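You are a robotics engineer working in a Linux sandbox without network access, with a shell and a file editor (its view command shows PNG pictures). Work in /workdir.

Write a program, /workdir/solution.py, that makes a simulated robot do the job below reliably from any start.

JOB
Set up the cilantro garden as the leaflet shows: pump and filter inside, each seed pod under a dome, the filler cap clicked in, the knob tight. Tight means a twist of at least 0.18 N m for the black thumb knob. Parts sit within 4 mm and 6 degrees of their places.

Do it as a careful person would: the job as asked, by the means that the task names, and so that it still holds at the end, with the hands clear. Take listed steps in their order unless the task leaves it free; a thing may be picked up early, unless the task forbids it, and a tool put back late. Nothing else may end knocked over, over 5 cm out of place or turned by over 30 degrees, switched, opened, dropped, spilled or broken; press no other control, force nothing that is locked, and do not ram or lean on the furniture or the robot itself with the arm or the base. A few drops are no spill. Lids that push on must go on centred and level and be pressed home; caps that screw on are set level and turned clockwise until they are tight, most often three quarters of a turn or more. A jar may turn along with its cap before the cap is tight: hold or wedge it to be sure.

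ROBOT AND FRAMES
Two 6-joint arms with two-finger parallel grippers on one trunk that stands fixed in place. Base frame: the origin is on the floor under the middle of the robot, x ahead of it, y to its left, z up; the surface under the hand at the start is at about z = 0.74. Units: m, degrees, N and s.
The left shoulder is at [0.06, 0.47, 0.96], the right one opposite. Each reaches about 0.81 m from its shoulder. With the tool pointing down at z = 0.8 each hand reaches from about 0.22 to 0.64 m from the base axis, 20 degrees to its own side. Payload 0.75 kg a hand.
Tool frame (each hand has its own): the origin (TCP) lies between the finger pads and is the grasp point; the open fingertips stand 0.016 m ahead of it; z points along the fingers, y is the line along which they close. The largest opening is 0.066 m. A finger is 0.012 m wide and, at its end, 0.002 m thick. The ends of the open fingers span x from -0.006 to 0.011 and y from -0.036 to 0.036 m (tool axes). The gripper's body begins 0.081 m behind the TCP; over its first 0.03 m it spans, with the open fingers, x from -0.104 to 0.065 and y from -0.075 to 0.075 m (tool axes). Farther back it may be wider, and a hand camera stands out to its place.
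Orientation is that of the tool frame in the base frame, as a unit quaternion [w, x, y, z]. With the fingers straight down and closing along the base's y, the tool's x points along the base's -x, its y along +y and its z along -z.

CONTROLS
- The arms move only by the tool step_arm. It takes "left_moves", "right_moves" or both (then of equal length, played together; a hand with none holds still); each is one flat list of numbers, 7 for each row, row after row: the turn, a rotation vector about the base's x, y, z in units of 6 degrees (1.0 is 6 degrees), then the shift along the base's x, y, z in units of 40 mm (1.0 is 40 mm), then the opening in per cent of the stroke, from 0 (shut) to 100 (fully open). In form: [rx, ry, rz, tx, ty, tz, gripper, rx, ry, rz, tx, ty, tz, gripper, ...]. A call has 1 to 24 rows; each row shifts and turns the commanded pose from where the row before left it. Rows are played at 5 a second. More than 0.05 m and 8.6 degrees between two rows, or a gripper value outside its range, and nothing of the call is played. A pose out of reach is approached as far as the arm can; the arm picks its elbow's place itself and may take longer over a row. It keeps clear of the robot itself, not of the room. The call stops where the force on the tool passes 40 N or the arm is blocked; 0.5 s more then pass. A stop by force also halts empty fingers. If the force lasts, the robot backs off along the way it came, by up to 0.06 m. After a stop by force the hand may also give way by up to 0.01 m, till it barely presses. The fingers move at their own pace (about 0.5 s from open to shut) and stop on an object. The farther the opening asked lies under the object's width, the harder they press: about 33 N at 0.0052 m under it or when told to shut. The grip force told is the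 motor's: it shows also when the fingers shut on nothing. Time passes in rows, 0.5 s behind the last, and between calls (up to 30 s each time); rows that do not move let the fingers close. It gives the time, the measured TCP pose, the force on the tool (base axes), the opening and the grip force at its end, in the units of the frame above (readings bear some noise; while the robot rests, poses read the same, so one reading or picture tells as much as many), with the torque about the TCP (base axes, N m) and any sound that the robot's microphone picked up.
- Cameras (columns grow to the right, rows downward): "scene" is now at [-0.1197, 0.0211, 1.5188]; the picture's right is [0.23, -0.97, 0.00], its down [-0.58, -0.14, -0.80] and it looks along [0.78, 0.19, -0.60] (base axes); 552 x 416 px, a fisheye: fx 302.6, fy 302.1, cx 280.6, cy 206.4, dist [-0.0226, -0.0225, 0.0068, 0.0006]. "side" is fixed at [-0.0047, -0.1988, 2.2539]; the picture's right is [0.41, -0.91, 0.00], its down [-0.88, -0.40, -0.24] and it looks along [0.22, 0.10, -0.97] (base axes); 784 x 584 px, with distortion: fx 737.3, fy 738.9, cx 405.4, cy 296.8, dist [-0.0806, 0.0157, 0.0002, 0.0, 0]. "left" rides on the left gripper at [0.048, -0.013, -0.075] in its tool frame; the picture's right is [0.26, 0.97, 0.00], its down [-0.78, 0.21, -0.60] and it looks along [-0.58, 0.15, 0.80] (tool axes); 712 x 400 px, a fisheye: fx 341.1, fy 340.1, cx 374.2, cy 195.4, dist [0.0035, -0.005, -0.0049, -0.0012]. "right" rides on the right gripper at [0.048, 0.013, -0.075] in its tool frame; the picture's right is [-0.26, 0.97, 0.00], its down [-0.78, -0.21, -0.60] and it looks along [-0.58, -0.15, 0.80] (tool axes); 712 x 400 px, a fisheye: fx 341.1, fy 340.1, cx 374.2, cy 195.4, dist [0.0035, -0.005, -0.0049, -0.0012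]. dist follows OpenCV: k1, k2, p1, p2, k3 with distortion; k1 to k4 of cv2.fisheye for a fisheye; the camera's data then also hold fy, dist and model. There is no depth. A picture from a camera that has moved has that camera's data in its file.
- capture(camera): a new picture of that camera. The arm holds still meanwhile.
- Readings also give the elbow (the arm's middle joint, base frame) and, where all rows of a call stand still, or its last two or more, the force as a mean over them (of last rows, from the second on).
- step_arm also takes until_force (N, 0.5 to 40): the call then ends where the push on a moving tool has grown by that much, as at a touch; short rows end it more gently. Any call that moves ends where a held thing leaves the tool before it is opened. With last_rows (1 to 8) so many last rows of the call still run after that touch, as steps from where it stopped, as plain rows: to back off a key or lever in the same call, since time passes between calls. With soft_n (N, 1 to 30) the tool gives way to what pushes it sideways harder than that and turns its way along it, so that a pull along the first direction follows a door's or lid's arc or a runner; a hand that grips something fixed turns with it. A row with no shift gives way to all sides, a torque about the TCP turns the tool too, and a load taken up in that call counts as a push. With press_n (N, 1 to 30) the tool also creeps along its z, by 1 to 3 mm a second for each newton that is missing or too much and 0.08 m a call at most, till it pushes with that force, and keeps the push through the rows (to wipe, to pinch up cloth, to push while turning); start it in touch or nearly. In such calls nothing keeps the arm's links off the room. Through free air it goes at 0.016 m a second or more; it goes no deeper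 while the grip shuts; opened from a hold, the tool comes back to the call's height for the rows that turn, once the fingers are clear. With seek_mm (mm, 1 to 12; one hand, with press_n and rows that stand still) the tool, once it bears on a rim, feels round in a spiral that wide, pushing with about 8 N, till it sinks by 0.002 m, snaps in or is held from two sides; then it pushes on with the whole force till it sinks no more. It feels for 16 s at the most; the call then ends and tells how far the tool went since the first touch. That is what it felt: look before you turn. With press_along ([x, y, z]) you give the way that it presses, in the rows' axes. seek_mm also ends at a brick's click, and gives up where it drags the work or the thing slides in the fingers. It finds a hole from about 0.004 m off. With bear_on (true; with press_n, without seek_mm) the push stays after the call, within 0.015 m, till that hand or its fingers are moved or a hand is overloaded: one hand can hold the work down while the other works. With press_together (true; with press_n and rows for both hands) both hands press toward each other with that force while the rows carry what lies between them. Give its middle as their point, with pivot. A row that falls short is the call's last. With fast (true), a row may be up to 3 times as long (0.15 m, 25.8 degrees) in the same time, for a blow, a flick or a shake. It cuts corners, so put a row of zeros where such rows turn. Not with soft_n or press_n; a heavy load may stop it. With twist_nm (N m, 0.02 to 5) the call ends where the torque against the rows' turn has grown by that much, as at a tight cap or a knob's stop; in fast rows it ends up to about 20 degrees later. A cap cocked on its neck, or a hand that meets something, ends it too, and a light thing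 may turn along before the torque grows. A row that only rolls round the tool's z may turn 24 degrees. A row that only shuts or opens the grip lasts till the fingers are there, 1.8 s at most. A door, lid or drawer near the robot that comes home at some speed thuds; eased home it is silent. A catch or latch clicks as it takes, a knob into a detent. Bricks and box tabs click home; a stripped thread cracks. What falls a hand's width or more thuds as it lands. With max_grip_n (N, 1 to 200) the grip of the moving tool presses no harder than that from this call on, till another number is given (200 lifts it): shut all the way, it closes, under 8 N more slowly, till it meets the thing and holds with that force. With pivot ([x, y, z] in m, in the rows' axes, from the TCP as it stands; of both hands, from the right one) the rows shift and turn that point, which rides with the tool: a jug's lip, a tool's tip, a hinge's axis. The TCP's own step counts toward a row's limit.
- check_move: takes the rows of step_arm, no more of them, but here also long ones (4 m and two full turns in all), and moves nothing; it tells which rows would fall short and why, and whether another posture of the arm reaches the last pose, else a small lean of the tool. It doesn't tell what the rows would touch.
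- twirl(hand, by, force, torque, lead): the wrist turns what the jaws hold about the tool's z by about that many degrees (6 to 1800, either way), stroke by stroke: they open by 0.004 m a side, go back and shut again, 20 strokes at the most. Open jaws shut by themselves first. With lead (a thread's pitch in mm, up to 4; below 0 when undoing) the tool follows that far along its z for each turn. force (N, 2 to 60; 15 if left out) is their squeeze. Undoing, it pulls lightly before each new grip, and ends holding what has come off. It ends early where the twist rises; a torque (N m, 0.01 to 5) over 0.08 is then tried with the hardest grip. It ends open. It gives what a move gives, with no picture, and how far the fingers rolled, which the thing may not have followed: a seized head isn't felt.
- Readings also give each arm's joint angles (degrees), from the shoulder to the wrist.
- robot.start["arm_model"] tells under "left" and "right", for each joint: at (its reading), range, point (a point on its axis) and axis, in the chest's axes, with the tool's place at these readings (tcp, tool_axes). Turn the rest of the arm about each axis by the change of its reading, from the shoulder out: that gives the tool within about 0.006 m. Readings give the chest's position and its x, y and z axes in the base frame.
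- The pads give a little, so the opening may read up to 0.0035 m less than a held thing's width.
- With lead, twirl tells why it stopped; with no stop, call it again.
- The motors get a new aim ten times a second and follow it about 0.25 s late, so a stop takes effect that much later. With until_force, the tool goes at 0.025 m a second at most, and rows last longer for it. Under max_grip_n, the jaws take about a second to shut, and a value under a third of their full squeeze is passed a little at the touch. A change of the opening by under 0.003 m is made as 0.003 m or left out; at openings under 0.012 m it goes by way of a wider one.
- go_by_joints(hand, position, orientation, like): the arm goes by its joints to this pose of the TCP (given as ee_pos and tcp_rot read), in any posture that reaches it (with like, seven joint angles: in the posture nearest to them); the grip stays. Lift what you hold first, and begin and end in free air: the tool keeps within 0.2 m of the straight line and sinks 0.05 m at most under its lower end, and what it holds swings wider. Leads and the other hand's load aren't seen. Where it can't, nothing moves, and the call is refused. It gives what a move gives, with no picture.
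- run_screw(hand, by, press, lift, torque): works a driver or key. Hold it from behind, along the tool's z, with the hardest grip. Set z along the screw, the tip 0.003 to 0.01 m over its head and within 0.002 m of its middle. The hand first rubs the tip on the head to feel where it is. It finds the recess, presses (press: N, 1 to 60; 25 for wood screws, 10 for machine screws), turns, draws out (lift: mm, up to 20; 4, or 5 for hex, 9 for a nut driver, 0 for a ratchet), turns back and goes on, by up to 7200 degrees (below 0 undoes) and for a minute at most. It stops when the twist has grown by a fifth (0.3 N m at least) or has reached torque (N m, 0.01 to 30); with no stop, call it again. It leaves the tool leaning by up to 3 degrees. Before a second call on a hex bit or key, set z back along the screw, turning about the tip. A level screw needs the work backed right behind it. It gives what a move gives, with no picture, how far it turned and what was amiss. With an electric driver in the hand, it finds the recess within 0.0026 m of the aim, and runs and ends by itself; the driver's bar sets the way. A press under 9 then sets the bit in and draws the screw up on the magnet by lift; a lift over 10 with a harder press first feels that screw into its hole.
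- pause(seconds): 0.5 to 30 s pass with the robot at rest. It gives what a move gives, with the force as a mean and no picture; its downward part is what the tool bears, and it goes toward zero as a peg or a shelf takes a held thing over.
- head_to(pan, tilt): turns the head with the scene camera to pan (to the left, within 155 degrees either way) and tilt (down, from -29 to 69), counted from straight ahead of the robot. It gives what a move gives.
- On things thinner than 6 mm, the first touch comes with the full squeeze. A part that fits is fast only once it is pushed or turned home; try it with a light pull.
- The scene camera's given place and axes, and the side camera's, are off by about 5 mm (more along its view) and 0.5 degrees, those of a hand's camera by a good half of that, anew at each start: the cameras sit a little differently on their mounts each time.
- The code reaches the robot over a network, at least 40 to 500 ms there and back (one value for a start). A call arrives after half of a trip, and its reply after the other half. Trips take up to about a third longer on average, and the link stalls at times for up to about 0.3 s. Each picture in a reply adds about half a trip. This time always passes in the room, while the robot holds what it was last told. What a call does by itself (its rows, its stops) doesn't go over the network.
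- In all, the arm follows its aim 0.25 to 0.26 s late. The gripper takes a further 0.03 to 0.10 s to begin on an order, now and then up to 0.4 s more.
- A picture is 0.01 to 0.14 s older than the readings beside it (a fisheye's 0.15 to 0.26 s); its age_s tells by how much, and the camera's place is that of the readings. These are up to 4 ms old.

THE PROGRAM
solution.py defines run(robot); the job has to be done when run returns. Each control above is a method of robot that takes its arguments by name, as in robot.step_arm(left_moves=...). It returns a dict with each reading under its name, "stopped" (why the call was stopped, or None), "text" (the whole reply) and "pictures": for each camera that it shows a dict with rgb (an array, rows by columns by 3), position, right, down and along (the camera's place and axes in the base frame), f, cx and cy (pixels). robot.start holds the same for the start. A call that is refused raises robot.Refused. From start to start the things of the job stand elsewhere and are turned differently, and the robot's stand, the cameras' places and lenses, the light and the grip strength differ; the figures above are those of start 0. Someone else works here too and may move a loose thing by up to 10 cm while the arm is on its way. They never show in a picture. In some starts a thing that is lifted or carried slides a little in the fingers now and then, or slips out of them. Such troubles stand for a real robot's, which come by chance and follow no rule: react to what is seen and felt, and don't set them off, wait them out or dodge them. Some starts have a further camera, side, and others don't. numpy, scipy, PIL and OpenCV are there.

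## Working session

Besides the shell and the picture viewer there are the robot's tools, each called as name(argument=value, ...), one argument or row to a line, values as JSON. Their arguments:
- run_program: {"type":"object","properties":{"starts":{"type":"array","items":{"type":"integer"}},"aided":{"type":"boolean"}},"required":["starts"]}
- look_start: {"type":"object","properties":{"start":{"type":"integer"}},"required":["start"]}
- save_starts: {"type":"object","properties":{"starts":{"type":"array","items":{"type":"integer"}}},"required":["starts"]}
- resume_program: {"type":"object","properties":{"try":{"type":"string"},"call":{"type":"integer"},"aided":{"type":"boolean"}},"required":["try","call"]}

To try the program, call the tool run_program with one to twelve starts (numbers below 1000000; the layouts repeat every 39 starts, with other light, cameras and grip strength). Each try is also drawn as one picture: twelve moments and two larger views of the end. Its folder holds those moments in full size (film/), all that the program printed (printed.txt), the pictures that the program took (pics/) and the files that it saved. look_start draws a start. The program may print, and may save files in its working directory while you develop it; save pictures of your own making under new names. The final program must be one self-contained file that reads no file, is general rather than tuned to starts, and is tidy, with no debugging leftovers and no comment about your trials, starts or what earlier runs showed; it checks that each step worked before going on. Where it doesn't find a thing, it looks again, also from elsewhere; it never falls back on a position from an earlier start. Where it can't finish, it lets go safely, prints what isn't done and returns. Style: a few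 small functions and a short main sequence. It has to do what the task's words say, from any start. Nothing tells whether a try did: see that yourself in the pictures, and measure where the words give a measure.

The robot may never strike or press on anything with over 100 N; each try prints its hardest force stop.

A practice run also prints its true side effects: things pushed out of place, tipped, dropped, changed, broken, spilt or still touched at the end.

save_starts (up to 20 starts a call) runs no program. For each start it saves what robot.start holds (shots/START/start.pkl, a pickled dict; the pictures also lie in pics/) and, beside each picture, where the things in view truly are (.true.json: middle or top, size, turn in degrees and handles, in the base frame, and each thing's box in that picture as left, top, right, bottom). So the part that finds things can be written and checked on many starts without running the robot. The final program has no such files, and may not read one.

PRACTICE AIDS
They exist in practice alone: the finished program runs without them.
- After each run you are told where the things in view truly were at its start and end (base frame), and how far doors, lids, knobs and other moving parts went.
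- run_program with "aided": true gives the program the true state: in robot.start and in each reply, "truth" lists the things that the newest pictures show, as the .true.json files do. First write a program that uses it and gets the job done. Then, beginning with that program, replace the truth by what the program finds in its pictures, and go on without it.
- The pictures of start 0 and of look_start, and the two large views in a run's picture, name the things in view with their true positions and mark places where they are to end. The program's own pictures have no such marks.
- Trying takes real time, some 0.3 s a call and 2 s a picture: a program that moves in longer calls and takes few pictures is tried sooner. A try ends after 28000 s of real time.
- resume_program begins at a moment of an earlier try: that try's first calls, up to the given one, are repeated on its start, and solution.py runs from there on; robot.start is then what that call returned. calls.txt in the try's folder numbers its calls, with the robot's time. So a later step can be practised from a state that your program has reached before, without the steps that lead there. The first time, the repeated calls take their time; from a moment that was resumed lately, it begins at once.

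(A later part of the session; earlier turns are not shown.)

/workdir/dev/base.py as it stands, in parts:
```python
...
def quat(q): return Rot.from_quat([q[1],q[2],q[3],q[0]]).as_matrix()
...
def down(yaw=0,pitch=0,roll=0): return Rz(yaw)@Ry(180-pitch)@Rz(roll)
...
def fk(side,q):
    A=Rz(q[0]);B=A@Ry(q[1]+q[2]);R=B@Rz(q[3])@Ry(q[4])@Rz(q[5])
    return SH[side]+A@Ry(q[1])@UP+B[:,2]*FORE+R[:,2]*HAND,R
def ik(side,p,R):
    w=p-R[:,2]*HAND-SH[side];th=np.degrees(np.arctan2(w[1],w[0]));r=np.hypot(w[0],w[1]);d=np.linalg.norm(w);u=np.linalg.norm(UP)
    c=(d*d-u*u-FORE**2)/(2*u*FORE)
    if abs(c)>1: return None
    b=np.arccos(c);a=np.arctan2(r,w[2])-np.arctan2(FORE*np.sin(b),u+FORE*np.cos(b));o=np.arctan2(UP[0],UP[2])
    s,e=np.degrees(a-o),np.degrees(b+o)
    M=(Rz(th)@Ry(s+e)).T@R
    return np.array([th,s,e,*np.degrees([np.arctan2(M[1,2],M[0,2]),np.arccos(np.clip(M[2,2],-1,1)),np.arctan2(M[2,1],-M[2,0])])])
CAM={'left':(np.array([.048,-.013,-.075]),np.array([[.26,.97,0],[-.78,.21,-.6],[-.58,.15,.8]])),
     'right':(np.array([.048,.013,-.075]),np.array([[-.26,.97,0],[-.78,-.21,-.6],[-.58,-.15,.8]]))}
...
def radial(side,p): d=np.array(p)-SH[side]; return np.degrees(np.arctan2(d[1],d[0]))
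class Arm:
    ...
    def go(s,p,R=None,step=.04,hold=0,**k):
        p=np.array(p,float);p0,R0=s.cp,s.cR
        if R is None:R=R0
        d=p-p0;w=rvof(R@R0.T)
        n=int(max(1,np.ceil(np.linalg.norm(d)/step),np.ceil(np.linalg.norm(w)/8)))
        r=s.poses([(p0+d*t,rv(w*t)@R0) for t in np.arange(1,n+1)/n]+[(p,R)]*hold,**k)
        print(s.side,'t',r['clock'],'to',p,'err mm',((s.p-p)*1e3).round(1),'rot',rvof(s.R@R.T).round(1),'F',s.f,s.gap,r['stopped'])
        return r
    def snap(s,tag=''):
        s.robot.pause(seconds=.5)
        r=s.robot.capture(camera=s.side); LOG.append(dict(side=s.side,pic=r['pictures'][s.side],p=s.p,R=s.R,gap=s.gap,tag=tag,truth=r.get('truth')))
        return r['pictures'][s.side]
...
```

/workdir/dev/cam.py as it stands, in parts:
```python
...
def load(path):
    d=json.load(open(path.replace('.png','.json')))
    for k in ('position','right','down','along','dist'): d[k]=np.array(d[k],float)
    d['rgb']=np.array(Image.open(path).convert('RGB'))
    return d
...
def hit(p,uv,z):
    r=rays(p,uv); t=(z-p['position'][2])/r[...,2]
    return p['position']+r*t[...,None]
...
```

run_program(
  starts=[0],
  aided=true,
)

```text
start 0: the program ran to its end; ended at 192 s after 242 calls; force stops 0; side effects: none; picture: runs/005_start0/film.png
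truly, at the start (base frame, m): garden tank middle [0.57, 0.008, 0.78], turned 179.0 degrees; water pump middle [0.346, 0.507, 0.762], turned 147.0 degrees; blue filter middle [0.366, 0.145, 0.759], turned -172.0 degrees; green deck middle [0.276, 0.041, 0.755], turned -87.0 degrees; net basket middle [0.563, -0.118, 0.762], turned -110.0 degrees; cilantro seed pod middle [0.37, -0.42, 0.764], turned 2.0 degrees; clear dome middle [0.415, -0.107, 0.759], turned 64.0 degrees; net basket middle [0.603, -0.268, 0.762], turned -125.0 degrees; cilantro seed pod middle [0.584, -0.423, 0.764], turned -41.0 degrees; clear dome middle [0.408, -0.254, 0.759], turned -40.0 degrees; net basket middle [0.479, -0.395, 0.762], turned -3.0 degrees; cilantro seed pod middle [0.473, -0.329, 0.764], turned -31.0 degrees; clear dome middle [0.26, -0.254, 0.759], turned 86.0 degrees; net basket middle [0.524, -0.191, 0.762], turned -57.0 degrees; cilantro seed pod middle [0.486, -0.127, 0.764], turned -118.0 degrees; clear dome middle [0.324, -0.158, 0.759], turned -176.0 degrees
truly, at the end (base frame, m): garden tank middle [0.665, 0.004, 0.78], turned -180.0 degrees; water pump middle [0.346, 0.507, 0.762], turned 147.0 degrees; blue filter middle [0.366, 0.145, 0.759], turned -172.0 degrees; green deck middle [0.276, 0.041, 0.755], turned -87.0 degrees; net basket middle [0.563, -0.118, 0.762], turned -110.0 degrees; cilantro seed pod middle [0.37, -0.42, 0.764], turned 2.0 degrees; clear dome middle [0.415, -0.107, 0.759], turned 64.0 degrees; net basket middle [0.603, -0.268, 0.762], turned -125.0 degrees; cilantro seed pod middle [0.584, -0.423, 0.764], turned -41.0 degrees; clear dome middle [0.408, -0.254, 0.759], turned -40.0 degrees; net basket middle [0.479, -0.395, 0.762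], turned -3.0 degrees; cilantro seed pod middle [0.473, -0.329, 0.764], turned -31.0 degrees; clear dome middle [0.26, -0.254, 0.759], turned 86.0 degrees; net basket middle [0.524, -0.191, 0.762], turned -57.0 degrees; cilantro seed pod middle [0.486, -0.127, 0.764], turned -118.0 degrees; clear dome middle [0.324, -0.158, 0.759], turned -176.0 degrees
```

```bash
cd /workdir; cat runs/005*/log.txt; cd dev; cat > plot.py <<'EOF'
import numpy as np, cv2
COL=[(200,0,0),(0,150,0),(0,0,220),(200,120,0),(160,0,160),(0,150,150),(0,0,0)]
def panel(series,title='',w=640,h=260):
    im=np.full((h,w,3),255,np.uint8)
    xs=np.concatenate([np.asarray(s[0],float) for s in series]);ys=np.concatenate([np.asarray(s[1],float) for s in series])
    x0,x1,y0,y1=xs.min(),xs.max()+1e-9,ys.min(),ys.max()+1e-9
    f=lambda x,y:(int(45+(x-x0)/(x1-x0)*(w-55)),int(h-20-(y-y0)/(y1-y0)*(h-40)))
    for t in np.linspace(y0,y1,5):
        cv2.line(im,f(x0,t),f(x1,t),(225,225,225));cv2.putText(im,'%.2f'%t,(0,f(x0,t)[1]+4),0,.35,(0,0,0))
    for t in np.linspace(x0,x1,6): cv2.putText(im,'%.2f'%t,(f(t,y0)[0]-18,h-4),0,.35,(0,0,0))
    for k,s in enumerate(series):
        pts=[f(x,y) for x,y in zip(s[0],s[1])]
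        if len(s)<3: cv2.polylines(im,[np.array(pts)],False,COL[k%7],1,cv2.LINE_AA)
        for p in pts: cv2.circle(im,p,2,COL[k%7],-1)
    cv2.putText(im,title,(50,12),0,.45,(0,0,0));return im
def grid(ims,n,path):
    h=max(i.shape[0] for i in ims);w=max(i.shape[1] for i in ims)
    out=np.zeros((h*((len(ims)+n-1)//n),w*n,3),np.uint8)
    for k,i in enumerate(ims): out[k//n*h:k//n*h+i.shape[0],k%n*w:k%n*w+i.shape[1]]=i
    cv2.imwrite(path,out[...,::-1])
EOF
python3 -c "
from base import *; from plot import *; import glob
L=pickle.load(open(glob.glob('../runs/005*/log.pkl')[0],'rb'))
qc=np.array([ik('left',l['cp'],l['cR']) for l in L]);qm=np.array([ik('left',np.array(l['r']['left_ee_pos']),quat(l['r']['left_tcp_rot'])) for l in L])
qr=np.array([l['r']['left_joint angles'] for l in L])[:,[0,1,3,4,5,6]]*[-1,1,1,-1,1,-1]
print((qr-qm).mean(0),(qr-qm).std(0))
e=np.array([fk('left',q)[0]-l['r']['left_ee_pos'] for q,l in zip(qr,L)]);print(e.mean(0),e.std(0))
ims=[]
for j in range(6):
  for h in range(2):
    s=slice(h*121,h*121+121);t=np.arange(121);o=qc[s][0,j]
    ims.append(panel([(t,qc[s,j]-o),(t,qm[s,j]-o)],'joint %d'%j,h=200))
grid(ims,2,'../tmp/m.png')
"
```

```text
left t 2.5 to [0.45 0.1  0.88] err mm [-3.1  0.6  4.3] rot [-0.8  0.6 -0. ] F [0.2 0.9 1.7] 0.066 None
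left t 98.7 to [0.3  0.3  0.82] err mm [-2.6  0.7  4.6] rot [-0.8  0.9 -0. ] F [ 1.8 -2.9 -1.1] 0.066 None
[-0.0019  0.0433 -0.0135 -0.0031  0.0187  0.0463] [0.0415 0.0436 0.0595 0.0674 0.0748 0.0933]
[-0.0001  0.     -0.0002] [0.0002 0.0002 0.0003]
```

View /workdir/tmp/m.png

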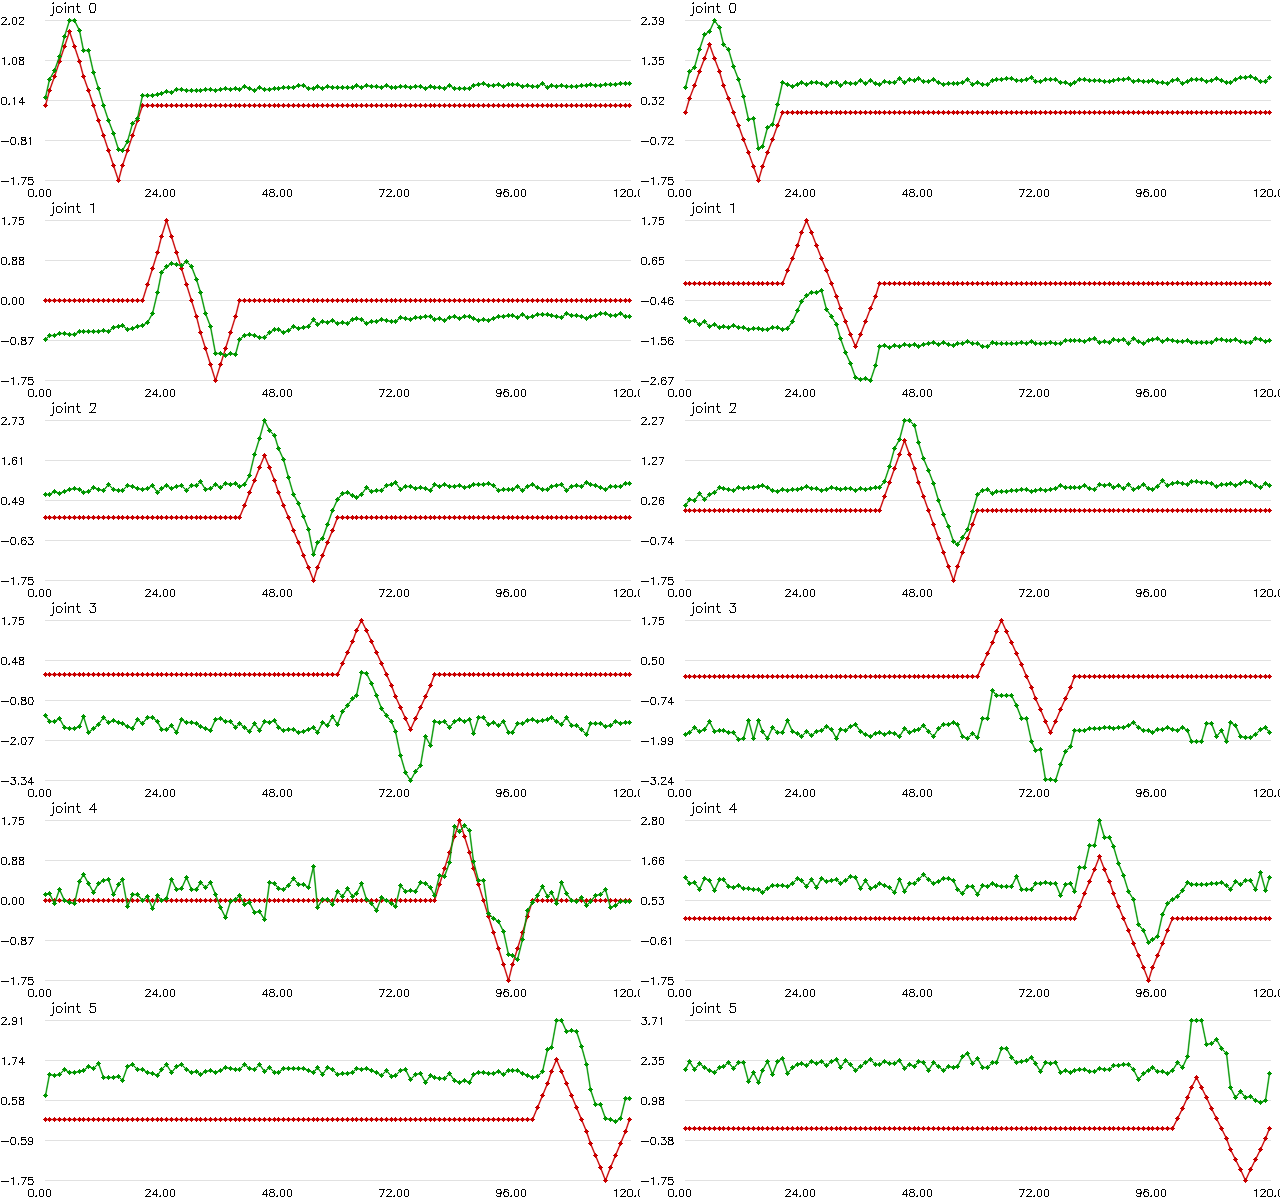

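View /workdir/runs/005_start0/film.png

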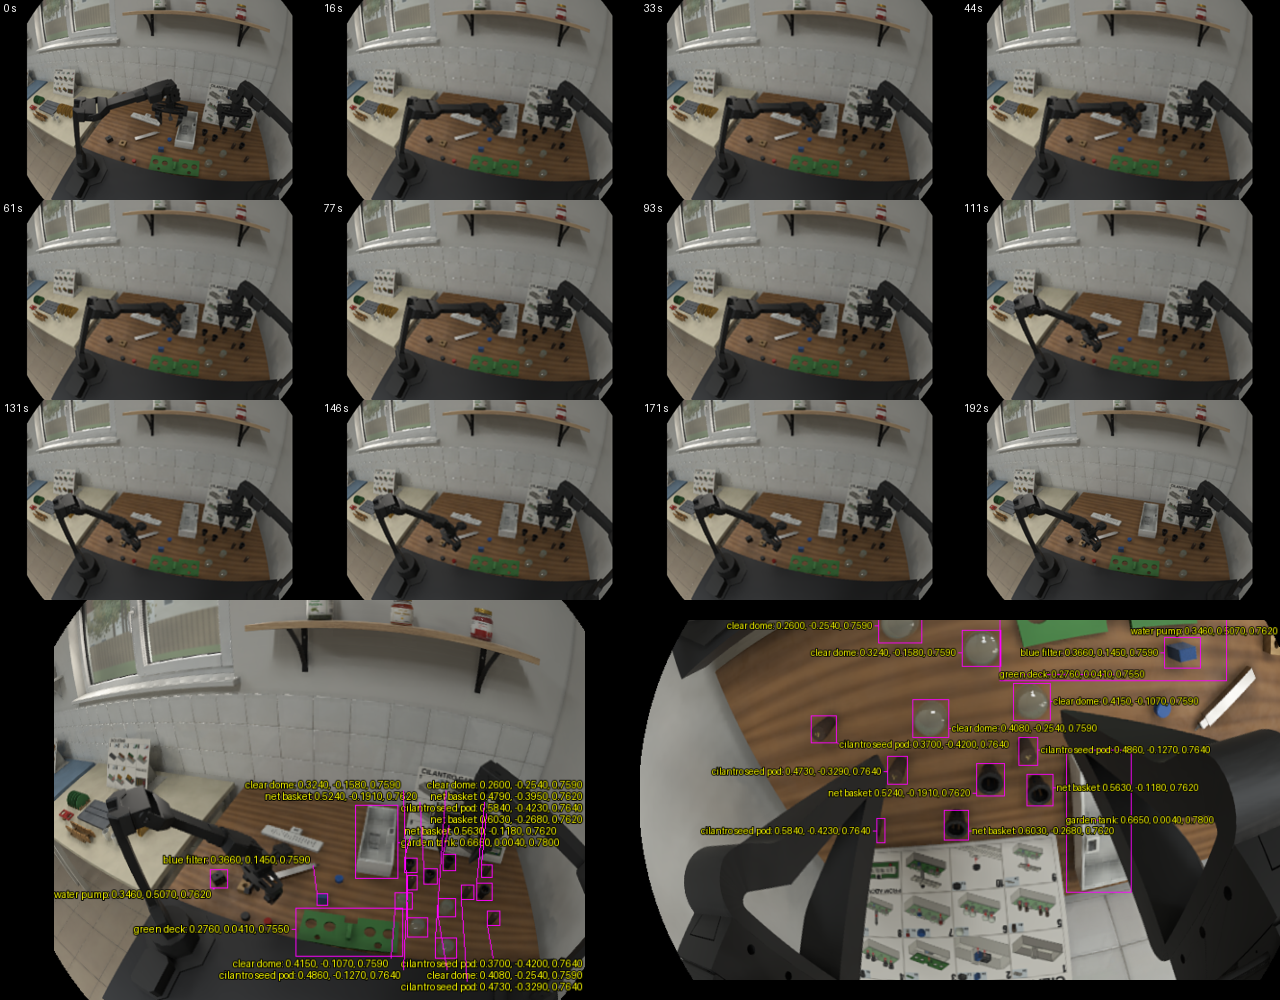

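```bash
cd /workdir; ls runs/005_start0/film; python3 -c "
from PIL import Image;import glob
print([Image.open(f).size for f in sorted(glob.glob('runs/005_start0/film/*.png'))])"; cd dev;  python3 -c "
from base import *; import glob
L=pickle.load(open(glob.glob('../runs/005*/log.pkl')[0],'rb'))
print(L[0]['r'].keys())
print([(i,l['r']['truth'][0]['centre']) for i,l in enumerate(L) if i%30==0 and l['r'].get('truth')])
print(np.array([l['r']['left_joint angles'] for l in L[40:60]]))
print(np.array([l['r']['left_ee_pos']+l['r']['left_force']+l['r']['left_torque'] for l in L[104:116]]))
"
```

```text
00_0s.png
01_16s.png
02_33s.png
03_44s.png
04_61s.png
05_77s.png
06_93s.png
07_111s.png
08_131s.png
09_146s.png
10_171s.png
11_192s.png
[(640, 400), (640, 400), (640, 400), (640, 400), (640, 400), (640, 400), (640, 400), (640, 400), (640, 400), (640, 400), (640, 400), (640, 400)]
dict_keys(['stopped', 'text', 'clock', 'left_ee_pos', 'left_tcp_rot', 'left_force', 'left_mean force', 'left_torque', 'left_finger_gap', 'left_grip_force', 'left_joint angles', 'left_elbow', 'right_ee_pos', 'right_tcp_rot', 'right_force', 'right_mean force', 'right_torque', 'right_finger_gap', 'right_grip_force', 'right_joint angles', 'right_elbow', "left joints allow a turn about the tool's z of", 'chest position', 'chest axes', 'head pan, tilt', 'truth'])
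[(0, [0.651, 0.005, 0.78]), (30, [0.665, 0.004, 0.78]), (60, [0.665, 0.004, 0.78]), (90, [0.665, 0.004, 0.78]), (120, [0.665, 0.004, 0.78]), (150, [0.665, 0.004, 0.78]), (180, [0.665, 0.004, 0.78]), (210, [0.665, 0.004, 0.78]), (240, [0.665, 0.004, 0.78])]
[[43.5 30.7  0.  81.2  0.3 53.4  3. ]
 [43.5 30.7  0.  81.3  0.3 53.1  3. ]
 [43.5 30.7  0.  81.6  0.6 53.2  2.9]
 [43.5 30.7  0.  82.1  0.4 52.9  2.9]
 [43.5 30.7  0.  82.5  0.5 53.1  2.9]
 [43.5 30.7  0.  83.   0.3 52.9  2.9]
 [43.5 30.8  0.  82.8  0.3 53.6  2.9]
 [43.5 30.8  0.  82.7  0.2 53.6  3. ]
 [43.5 30.8  0.  82.3  0.4 53.4  3. ]
 [43.5 30.9  0.  81.9  0.4 53.5  3. ]
 [43.4 30.9  0.  81.4  0.5 53.6  3. ]
 [43.4 30.9  0.  81.   0.5 53.6  3. ]
 [43.4 30.9  0.  80.6  0.5 53.6  3. ]
 [43.4 30.9  0.  80.3  0.5 53.6  3. ]
 [43.4 31.   0.  79.9  0.5 53.6  3. ]
 [43.4 31.   0.  79.4  0.5 53.8  3. ]
 [43.4 31.   0.  79.5  0.5 53.2  3. ]
 [43.4 31.   0.  79.7  0.4 53.3  3. ]
 [43.4 31.   0.  80.1  0.3 53.3  3. ]
 [43.4 31.   0.  80.6  0.1 53.2  3. ]]
[[ 0.447   0.1037  0.878   0.2     0.7    -0.6    -0.02    0.01    0.03  ]
 [ 0.4472  0.1029  0.8783  0.4     0.4     0.5     0.04    0.01    0.02  ]
 [ 0.4459  0.104   0.8779 -0.6     1.8     0.7     0.01   -0.02    0.    ]
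 [ 0.4473  0.1031  0.8782  1.4    -0.6     0.7     0.03    0.01   -0.05  ]
 [ 0.4469  0.1027  0.8782 -0.3     0.3    -0.2     0.03    0.     -0.04  ]
 [ 0.4468  0.1027  0.8781  1.     -0.9    -0.5     0.05    0.02   -0.04  ]
 [ 0.4465  0.1027  0.8782  0.8    -0.2     0.5     0.01   -0.01   -0.08  ]
 [ 0.4463  0.1025  0.8781  1.3     0.6     0.3     0.04    0.01   -0.08  ]
 [ 0.447   0.1033  0.8779  0.2     0.2     0.     -0.02   -0.03   -0.05  ]
 [ 0.4467  0.1034  0.8778 -1.5     1.4    -0.8    -0.05   -0.05   -0.07  ]
 [ 0.4468  0.1033  0.8778 -1.4     1.4     0.9    -0.01   -0.07   -0.08  ]
 [ 0.4467  0.1032  0.8779 -0.9     1.      0.9     0.01   -0.03   -0.04  ]]
```

```bash
cd /workdir/dev; python3 -c "
from cam import *
s=load('../shots/0/pics/000_side.png');l=load('../shots/0/pics/000_left.png')
print('knob',hit(s,[214,263],0.755),'gauge',hit(s,[244,280],0.80),'lamp',hit(s,[305,120],.76),'collar',hit(s,[314,107],.76))
print('cap',hit(l,[355,121],.76),'post',hit(l,[412,167],.75),hit(l,[536,131],.75),'block',hit(l,[593,107],.77),'pump',hit(l,[640,133],.77),'knob',hit(l,[601,21],.755))
"; cd ..; cat dev/base.py > solution.py; cat >> solution.py <<'EOF'
def view(a,c,yaw,pitch,dist,tag,off=0.0):
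    """camera sees c in the clear part of the picture"""
    R=down(yaw,pitch);cp,ca=CAM[a.side]
    d=np.array([-.048,-cp[1],.091+off]);d/=np.linalg.norm(d)
    p=np.array(c)-R@(cp+d*dist)
    if ik(a.side,p,R) is None or p[2]<.80: print('skip',tag,p);return
    z=max(p[2],a.cp[2],.86)
    a.go([*a.cp[:2],z]);a.go([*p[:2],z],R);a.go(p,R);a.snap(tag)
def main(robot):
    a=Arm(robot,'left');b=Arm(robot,'right')
    for tag,c in (('basket',[.479,-.395,.762]),('pod',[.37,-.42,.764]),('dome',[.408,-.254,.76])):
        y=radial('right',c)
        view(b,c,y,0,.16,tag,.03);view(b,c,y,30,.16,tag);view(b,c,y+30,-20,.16,tag,.03)
    for c in ([.276,-.04,.75],[.276,.041,.75]):
        view(b,c,60,0,.2,'deck',.05);view(b,c,90,-15,.3,'deck',.1)
    b.go([.3,-.4,.95],down(10))
    for tag,c in (('pump',[.346,.507,.762]),('block',[.345,.41,.76]),('knob',[.21,.325,.75]),('gauge',[.21,.25,.78]),('filter',[.366,.145,.76]),('cap',[.47,.11,.75]),('post',[.47,.27,.75]),('lamp',[.62,.29,.76])):
        y=radial('left',c);D=.19 if tag=='gauge' else .16
        view(a,c,y,0,D,tag,.03);view(a,c,y,35,D,tag);view(a,c,y+60,15,D,tag);view(a,c,y-60,15,D,tag)
    t=robot.capture(camera='scene')['truth'][0];print(t)
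    c=np.array(t['centre'])
    for y,pi,D in ((-40,20,.22),(-40,35,.2),(0,10,.3),(-80,20,.25),(-40,0,.3)):
        view(a,c,y,pi,D,'tank',.08)
    a.go([.4,.2,.95],down(-40))
    for g in (100,80,60,40,20,0):
        a.grip=g;a.go(a.cp,hold=4);a.snap('grip')
EOF
```

```text
knob [0.23633409 0.35969325 0.755     ] gauge [0.22270393 0.26903494 0.8       ] lamp [0.61420377 0.33019395 0.76      ] collar [0.65143267 0.32620773 0.76      ]
cap [0.4458468  0.11657352 0.76      ] post [0.49485621 0.20177124 0.75      ] [0.4005254  0.34334644 0.75      ] block [0.33723882 0.39486016 0.77      ] pump [0.33945536 0.50256396 0.77      ] knob [0.23232849 0.36346007 0.755     ]
```

```bash
cd /workdir; sed -i "s/('block',\[.345,.41,.76\]),('knob',\[.21,.325,.75\]),('gauge',\[.21,.25,.78\])/('block',[.34,.395,.76]),('knob',[.236,.36,.75]),('gauge',[.223,.269,.78])/; s/('cap',\[.47,.11,.75\]),('post',\[.47,.27,.75\]),('lamp',\[.62,.29,.76\])/('cap',[.45,.117,.75]),('post',[.45,.27,.75]),('lamp',[.62,.33,.76])/" solution.py
```

```text
(no output)
```

run_program(
  starts=[0],
  aided=true,
)

```text
start 0: the program ran to its end; ended at 230 s after 216 calls; force stops 0; side effects: none; picture: runs/006_start0/film.png
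truly, at the start (base frame, m): garden tank middle [0.57, 0.008, 0.78], turned 179.0 degrees; water pump middle [0.346, 0.507, 0.762], turned 147.0 degrees; blue filter middle [0.366, 0.145, 0.759], turned -172.0 degrees; green deck middle [0.276, 0.041, 0.755], turned -87.0 degrees; net basket middle [0.563, -0.118, 0.762], turned -110.0 degrees; cilantro seed pod middle [0.37, -0.42, 0.764], turned 2.0 degrees; clear dome middle [0.415, -0.107, 0.759], turned 64.0 degrees; net basket middle [0.603, -0.268, 0.762], turned -125.0 degrees; cilantro seed pod middle [0.584, -0.423, 0.764], turned -41.0 degrees; clear dome middle [0.408, -0.254, 0.759], turned -40.0 degrees; net basket middle [0.479, -0.395, 0.762], turned -3.0 degrees; cilantro seed pod middle [0.473, -0.329, 0.764], turned -31.0 degrees; clear dome middle [0.26, -0.254, 0.759], turned 86.0 degrees; net basket middle [0.524, -0.191, 0.762], turned -57.0 degrees; cilantro seed pod middle [0.486, -0.127, 0.764], turned -118.0 degrees; clear dome middle [0.324, -0.158, 0.759], turned -176.0 degrees
truly, at the end (base frame, m): garden tank middle [0.667, 0.011, 0.78], turned 180.0 degrees; water pump middle [0.346, 0.507, 0.762], turned 147.0 degrees; blue filter middle [0.366, 0.145, 0.759], turned -172.0 degrees; green deck middle [0.276, 0.041, 0.755], turned -87.0 degrees; net basket middle [0.563, -0.118, 0.762], turned -110.0 degrees; cilantro seed pod middle [0.37, -0.42, 0.764], turned 2.0 degrees; clear dome middle [0.415, -0.107, 0.759], turned 64.0 degrees; net basket middle [0.603, -0.268, 0.762], turned -125.0 degrees; cilantro seed pod middle [0.584, -0.423, 0.764], turned -41.0 degrees; clear dome middle [0.408, -0.254, 0.759], turned -40.0 degrees; net basket middle [0.479, -0.395, 0.762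], turned -3.0 degrees; cilantro seed pod middle [0.473, -0.329, 0.764], turned -31.0 degrees; clear dome middle [0.26, -0.254, 0.759], turned 86.0 degrees; net basket middle [0.524, -0.191, 0.762], turned -57.0 degrees; cilantro seed pod middle [0.486, -0.127, 0.764], turned -118.0 degrees; clear dome middle [0.324, -0.158, 0.759], turned -176.0 degrees
```

```bash
cd /workdir/dev; grep -v "None$" ../runs/006*/log.txt; cat > crops.py <<'EOF'
from base import *; from plot import *; from cam import *; import glob,sys
def pics(run):
    return [l for l in pickle.load(open(glob.glob('../runs/%s*/log.pkl'%run)[0],'rb')) if 'pic' in l]
def bright(im,g=.7,top=220): return np.clip(255*(im/top)**g,0,255).astype(np.uint8)
EOF
python3 -c "
from crops import *
P=pics('006');print([(i,p['tag']) for i,p in enumerate(P)])
ims=[cv2.resize(bright(p['pic']['rgb'][::-1,::-1][150:400,170:490]),None,fx=2,fy=2,interpolation=cv2.INTER_CUBIC) for p in P if p['tag'] in('basket','pod','dome')]
grid(ims,3,'../tmp/m.png')
"
```

```text
skip deck [0.2692 0.0726 0.9644]
skip block [0.2813 0.4034 0.7986]
skip knob [0.1823 0.3852 0.7886]
skip filter [0.3205 0.183  0.7986]
skip cap [0.4016 0.1513 0.7886]
skip post [0.3944 0.2906 0.7886]
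skip lamp [0.5612 0.3374 0.7986]
{'name': 'garden tank', 'centre': [0.667, 0.011, 0.78], 'size': [0.304, 0.12, 0.08], 'yaw': 180.0, 'tilt': 0, 'foot_top_z': [0.74, 0.82]}
skip tank [0.6212 0.0454 0.9042]
skip tank [0.5976 0.0021 0.9841]
skip tank [0.6489 0.0836 0.9285]
skip tank [0.6361 0.0253 0.9931]
[(0, 'basket'), (1, 'basket'), (2, 'basket'), (3, 'pod'), (4, 'pod'), (5, 'pod'), (6, 'dome'), (7, 'dome'), (8, 'dome'), (9, 'deck'), (10, 'deck'), (11, 'deck'), (12, 'pump'), (13, 'pump'), (14, 'pump'), (15, 'pump'), (16, 'block'), (17, 'block'), (18, 'block'), (19, 'knob'), (20, 'knob'), (21, 'knob'), (22, 'gauge'), (23, 'gauge'), (24, 'gauge'), (25, 'gauge'), (26, 'filter'), (27, 'filter'), (28, 'filter'), (29, 'cap'), (30, 'cap'), (31, 'cap'), (32, 'post'), (33, 'post'), (34, 'post'), (35, 'lamp'), (36, 'lamp'), (37, 'lamp'), (38, 'tank'), (39, 'grip'), (40, 'grip'), (41, 'grip'), (42, 'grip'), (43, 'grip'), (44, 'grip')]
```

View /workdir/tmp/m.png

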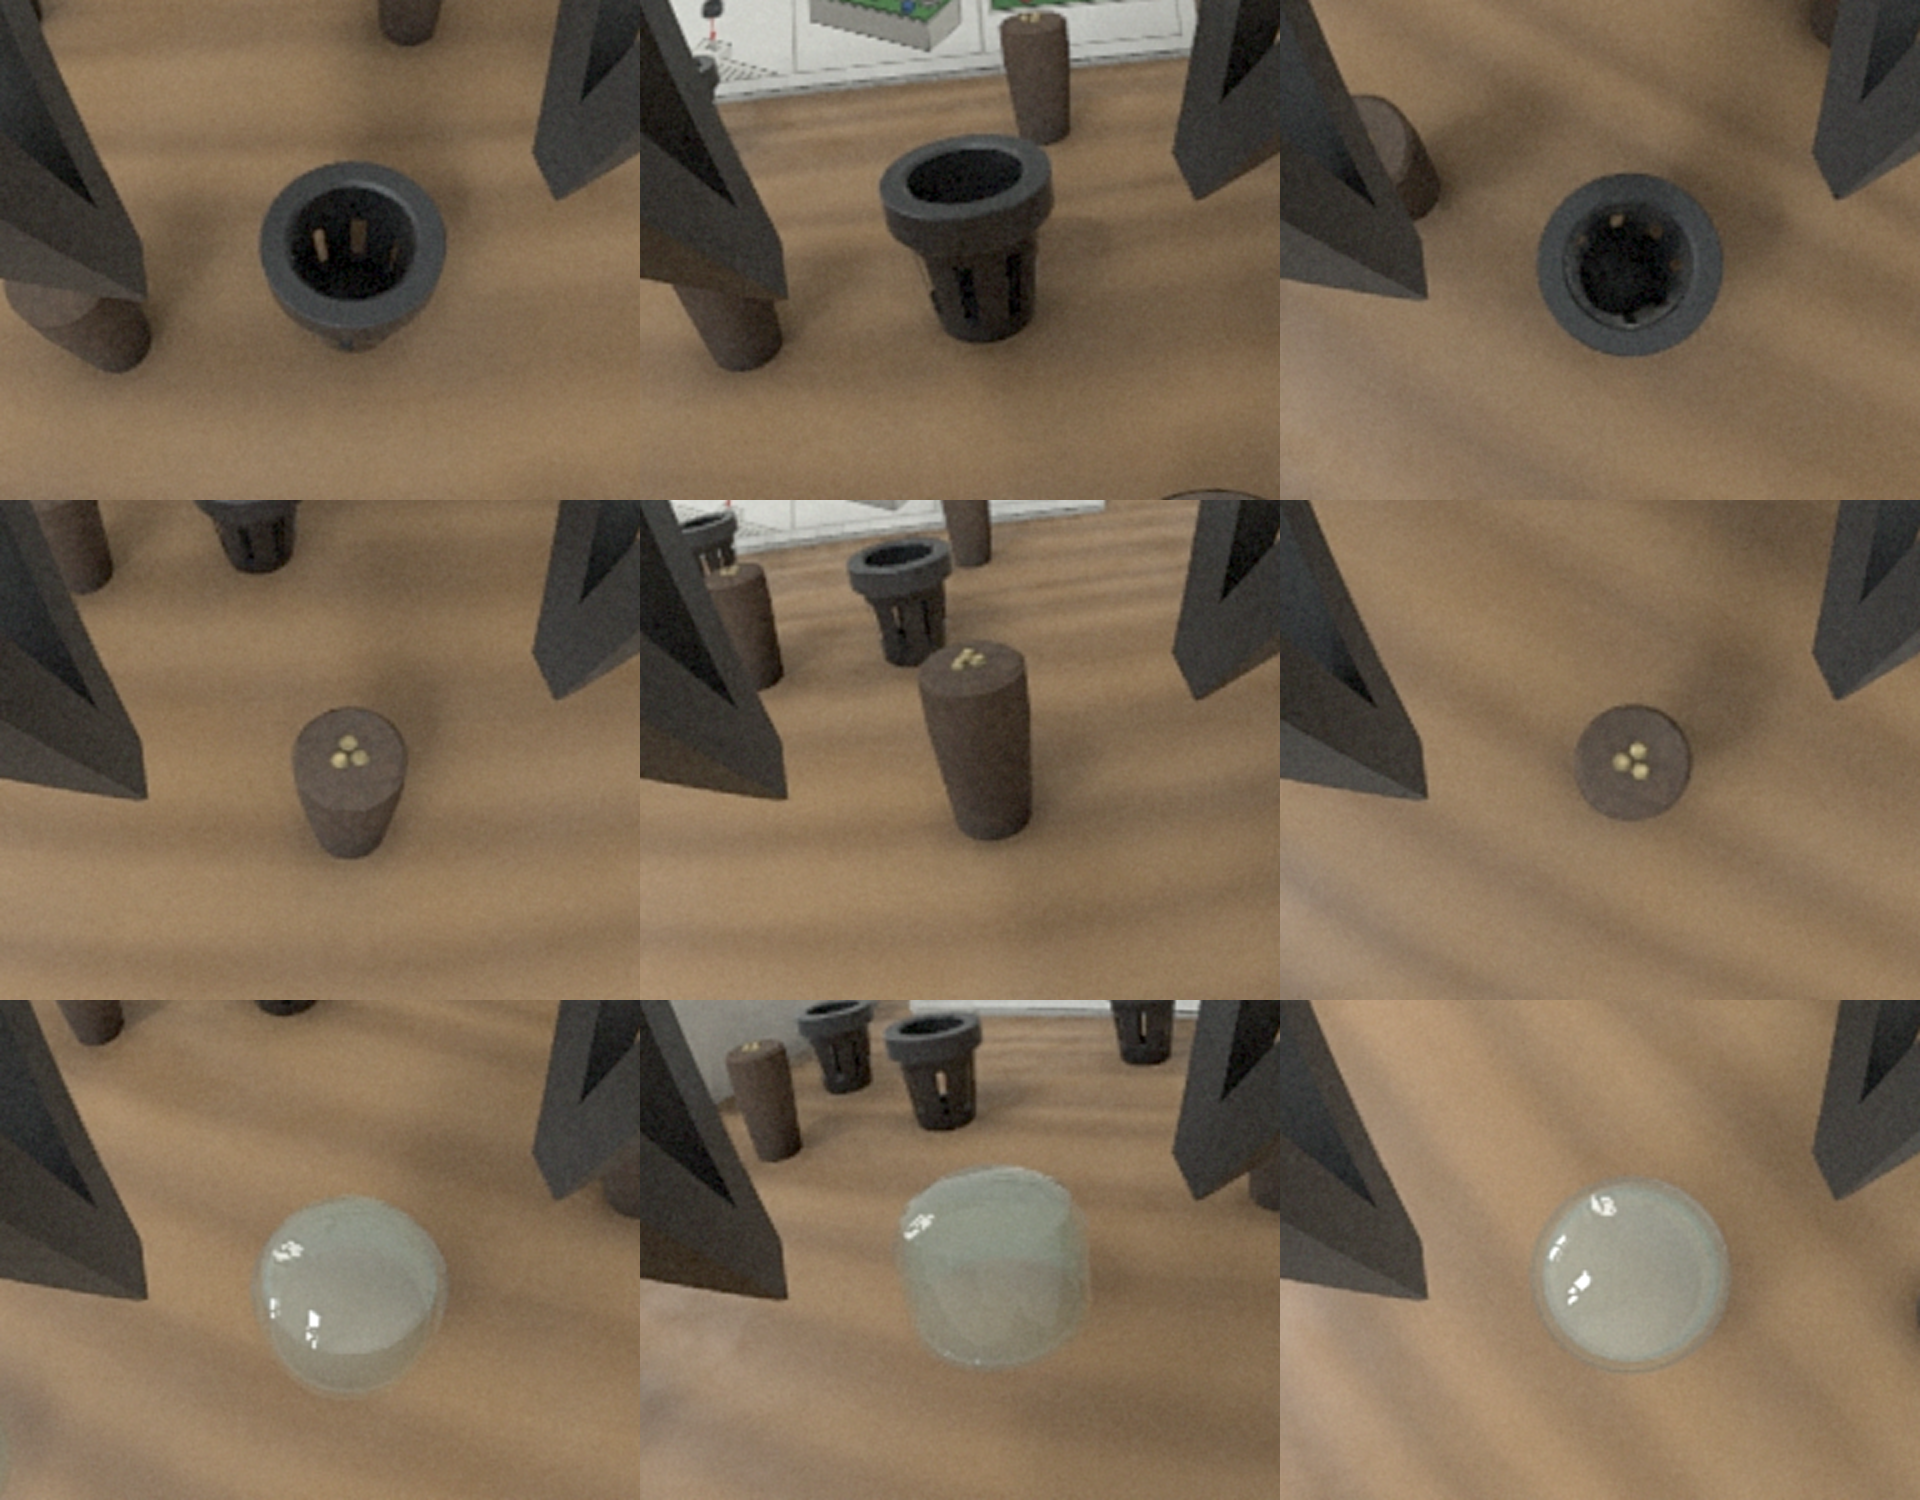

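```bash
cd /workdir/dev; python3 -c "
from crops import *
P=pics('006')
ims=[cv2.resize(bright(P[i]['pic']['rgb'][::-1,::-1][170:400,220:460]),None,fx=2,fy=2,interpolation=cv2.INTER_CUBIC) for i in (12,13,14,15,16,17,19,20,22,23,26,27,29,30,31,25)]
grid(ims,4,'../tmp/m.png')
ims=[bright(P[i]['pic']['rgb'][::-1,::-1],1,230) for i in (32,33,34,35,36,37,38,9)]
grid(ims,2,'../tmp/m2.png')
"
```

```text
(no output)
```

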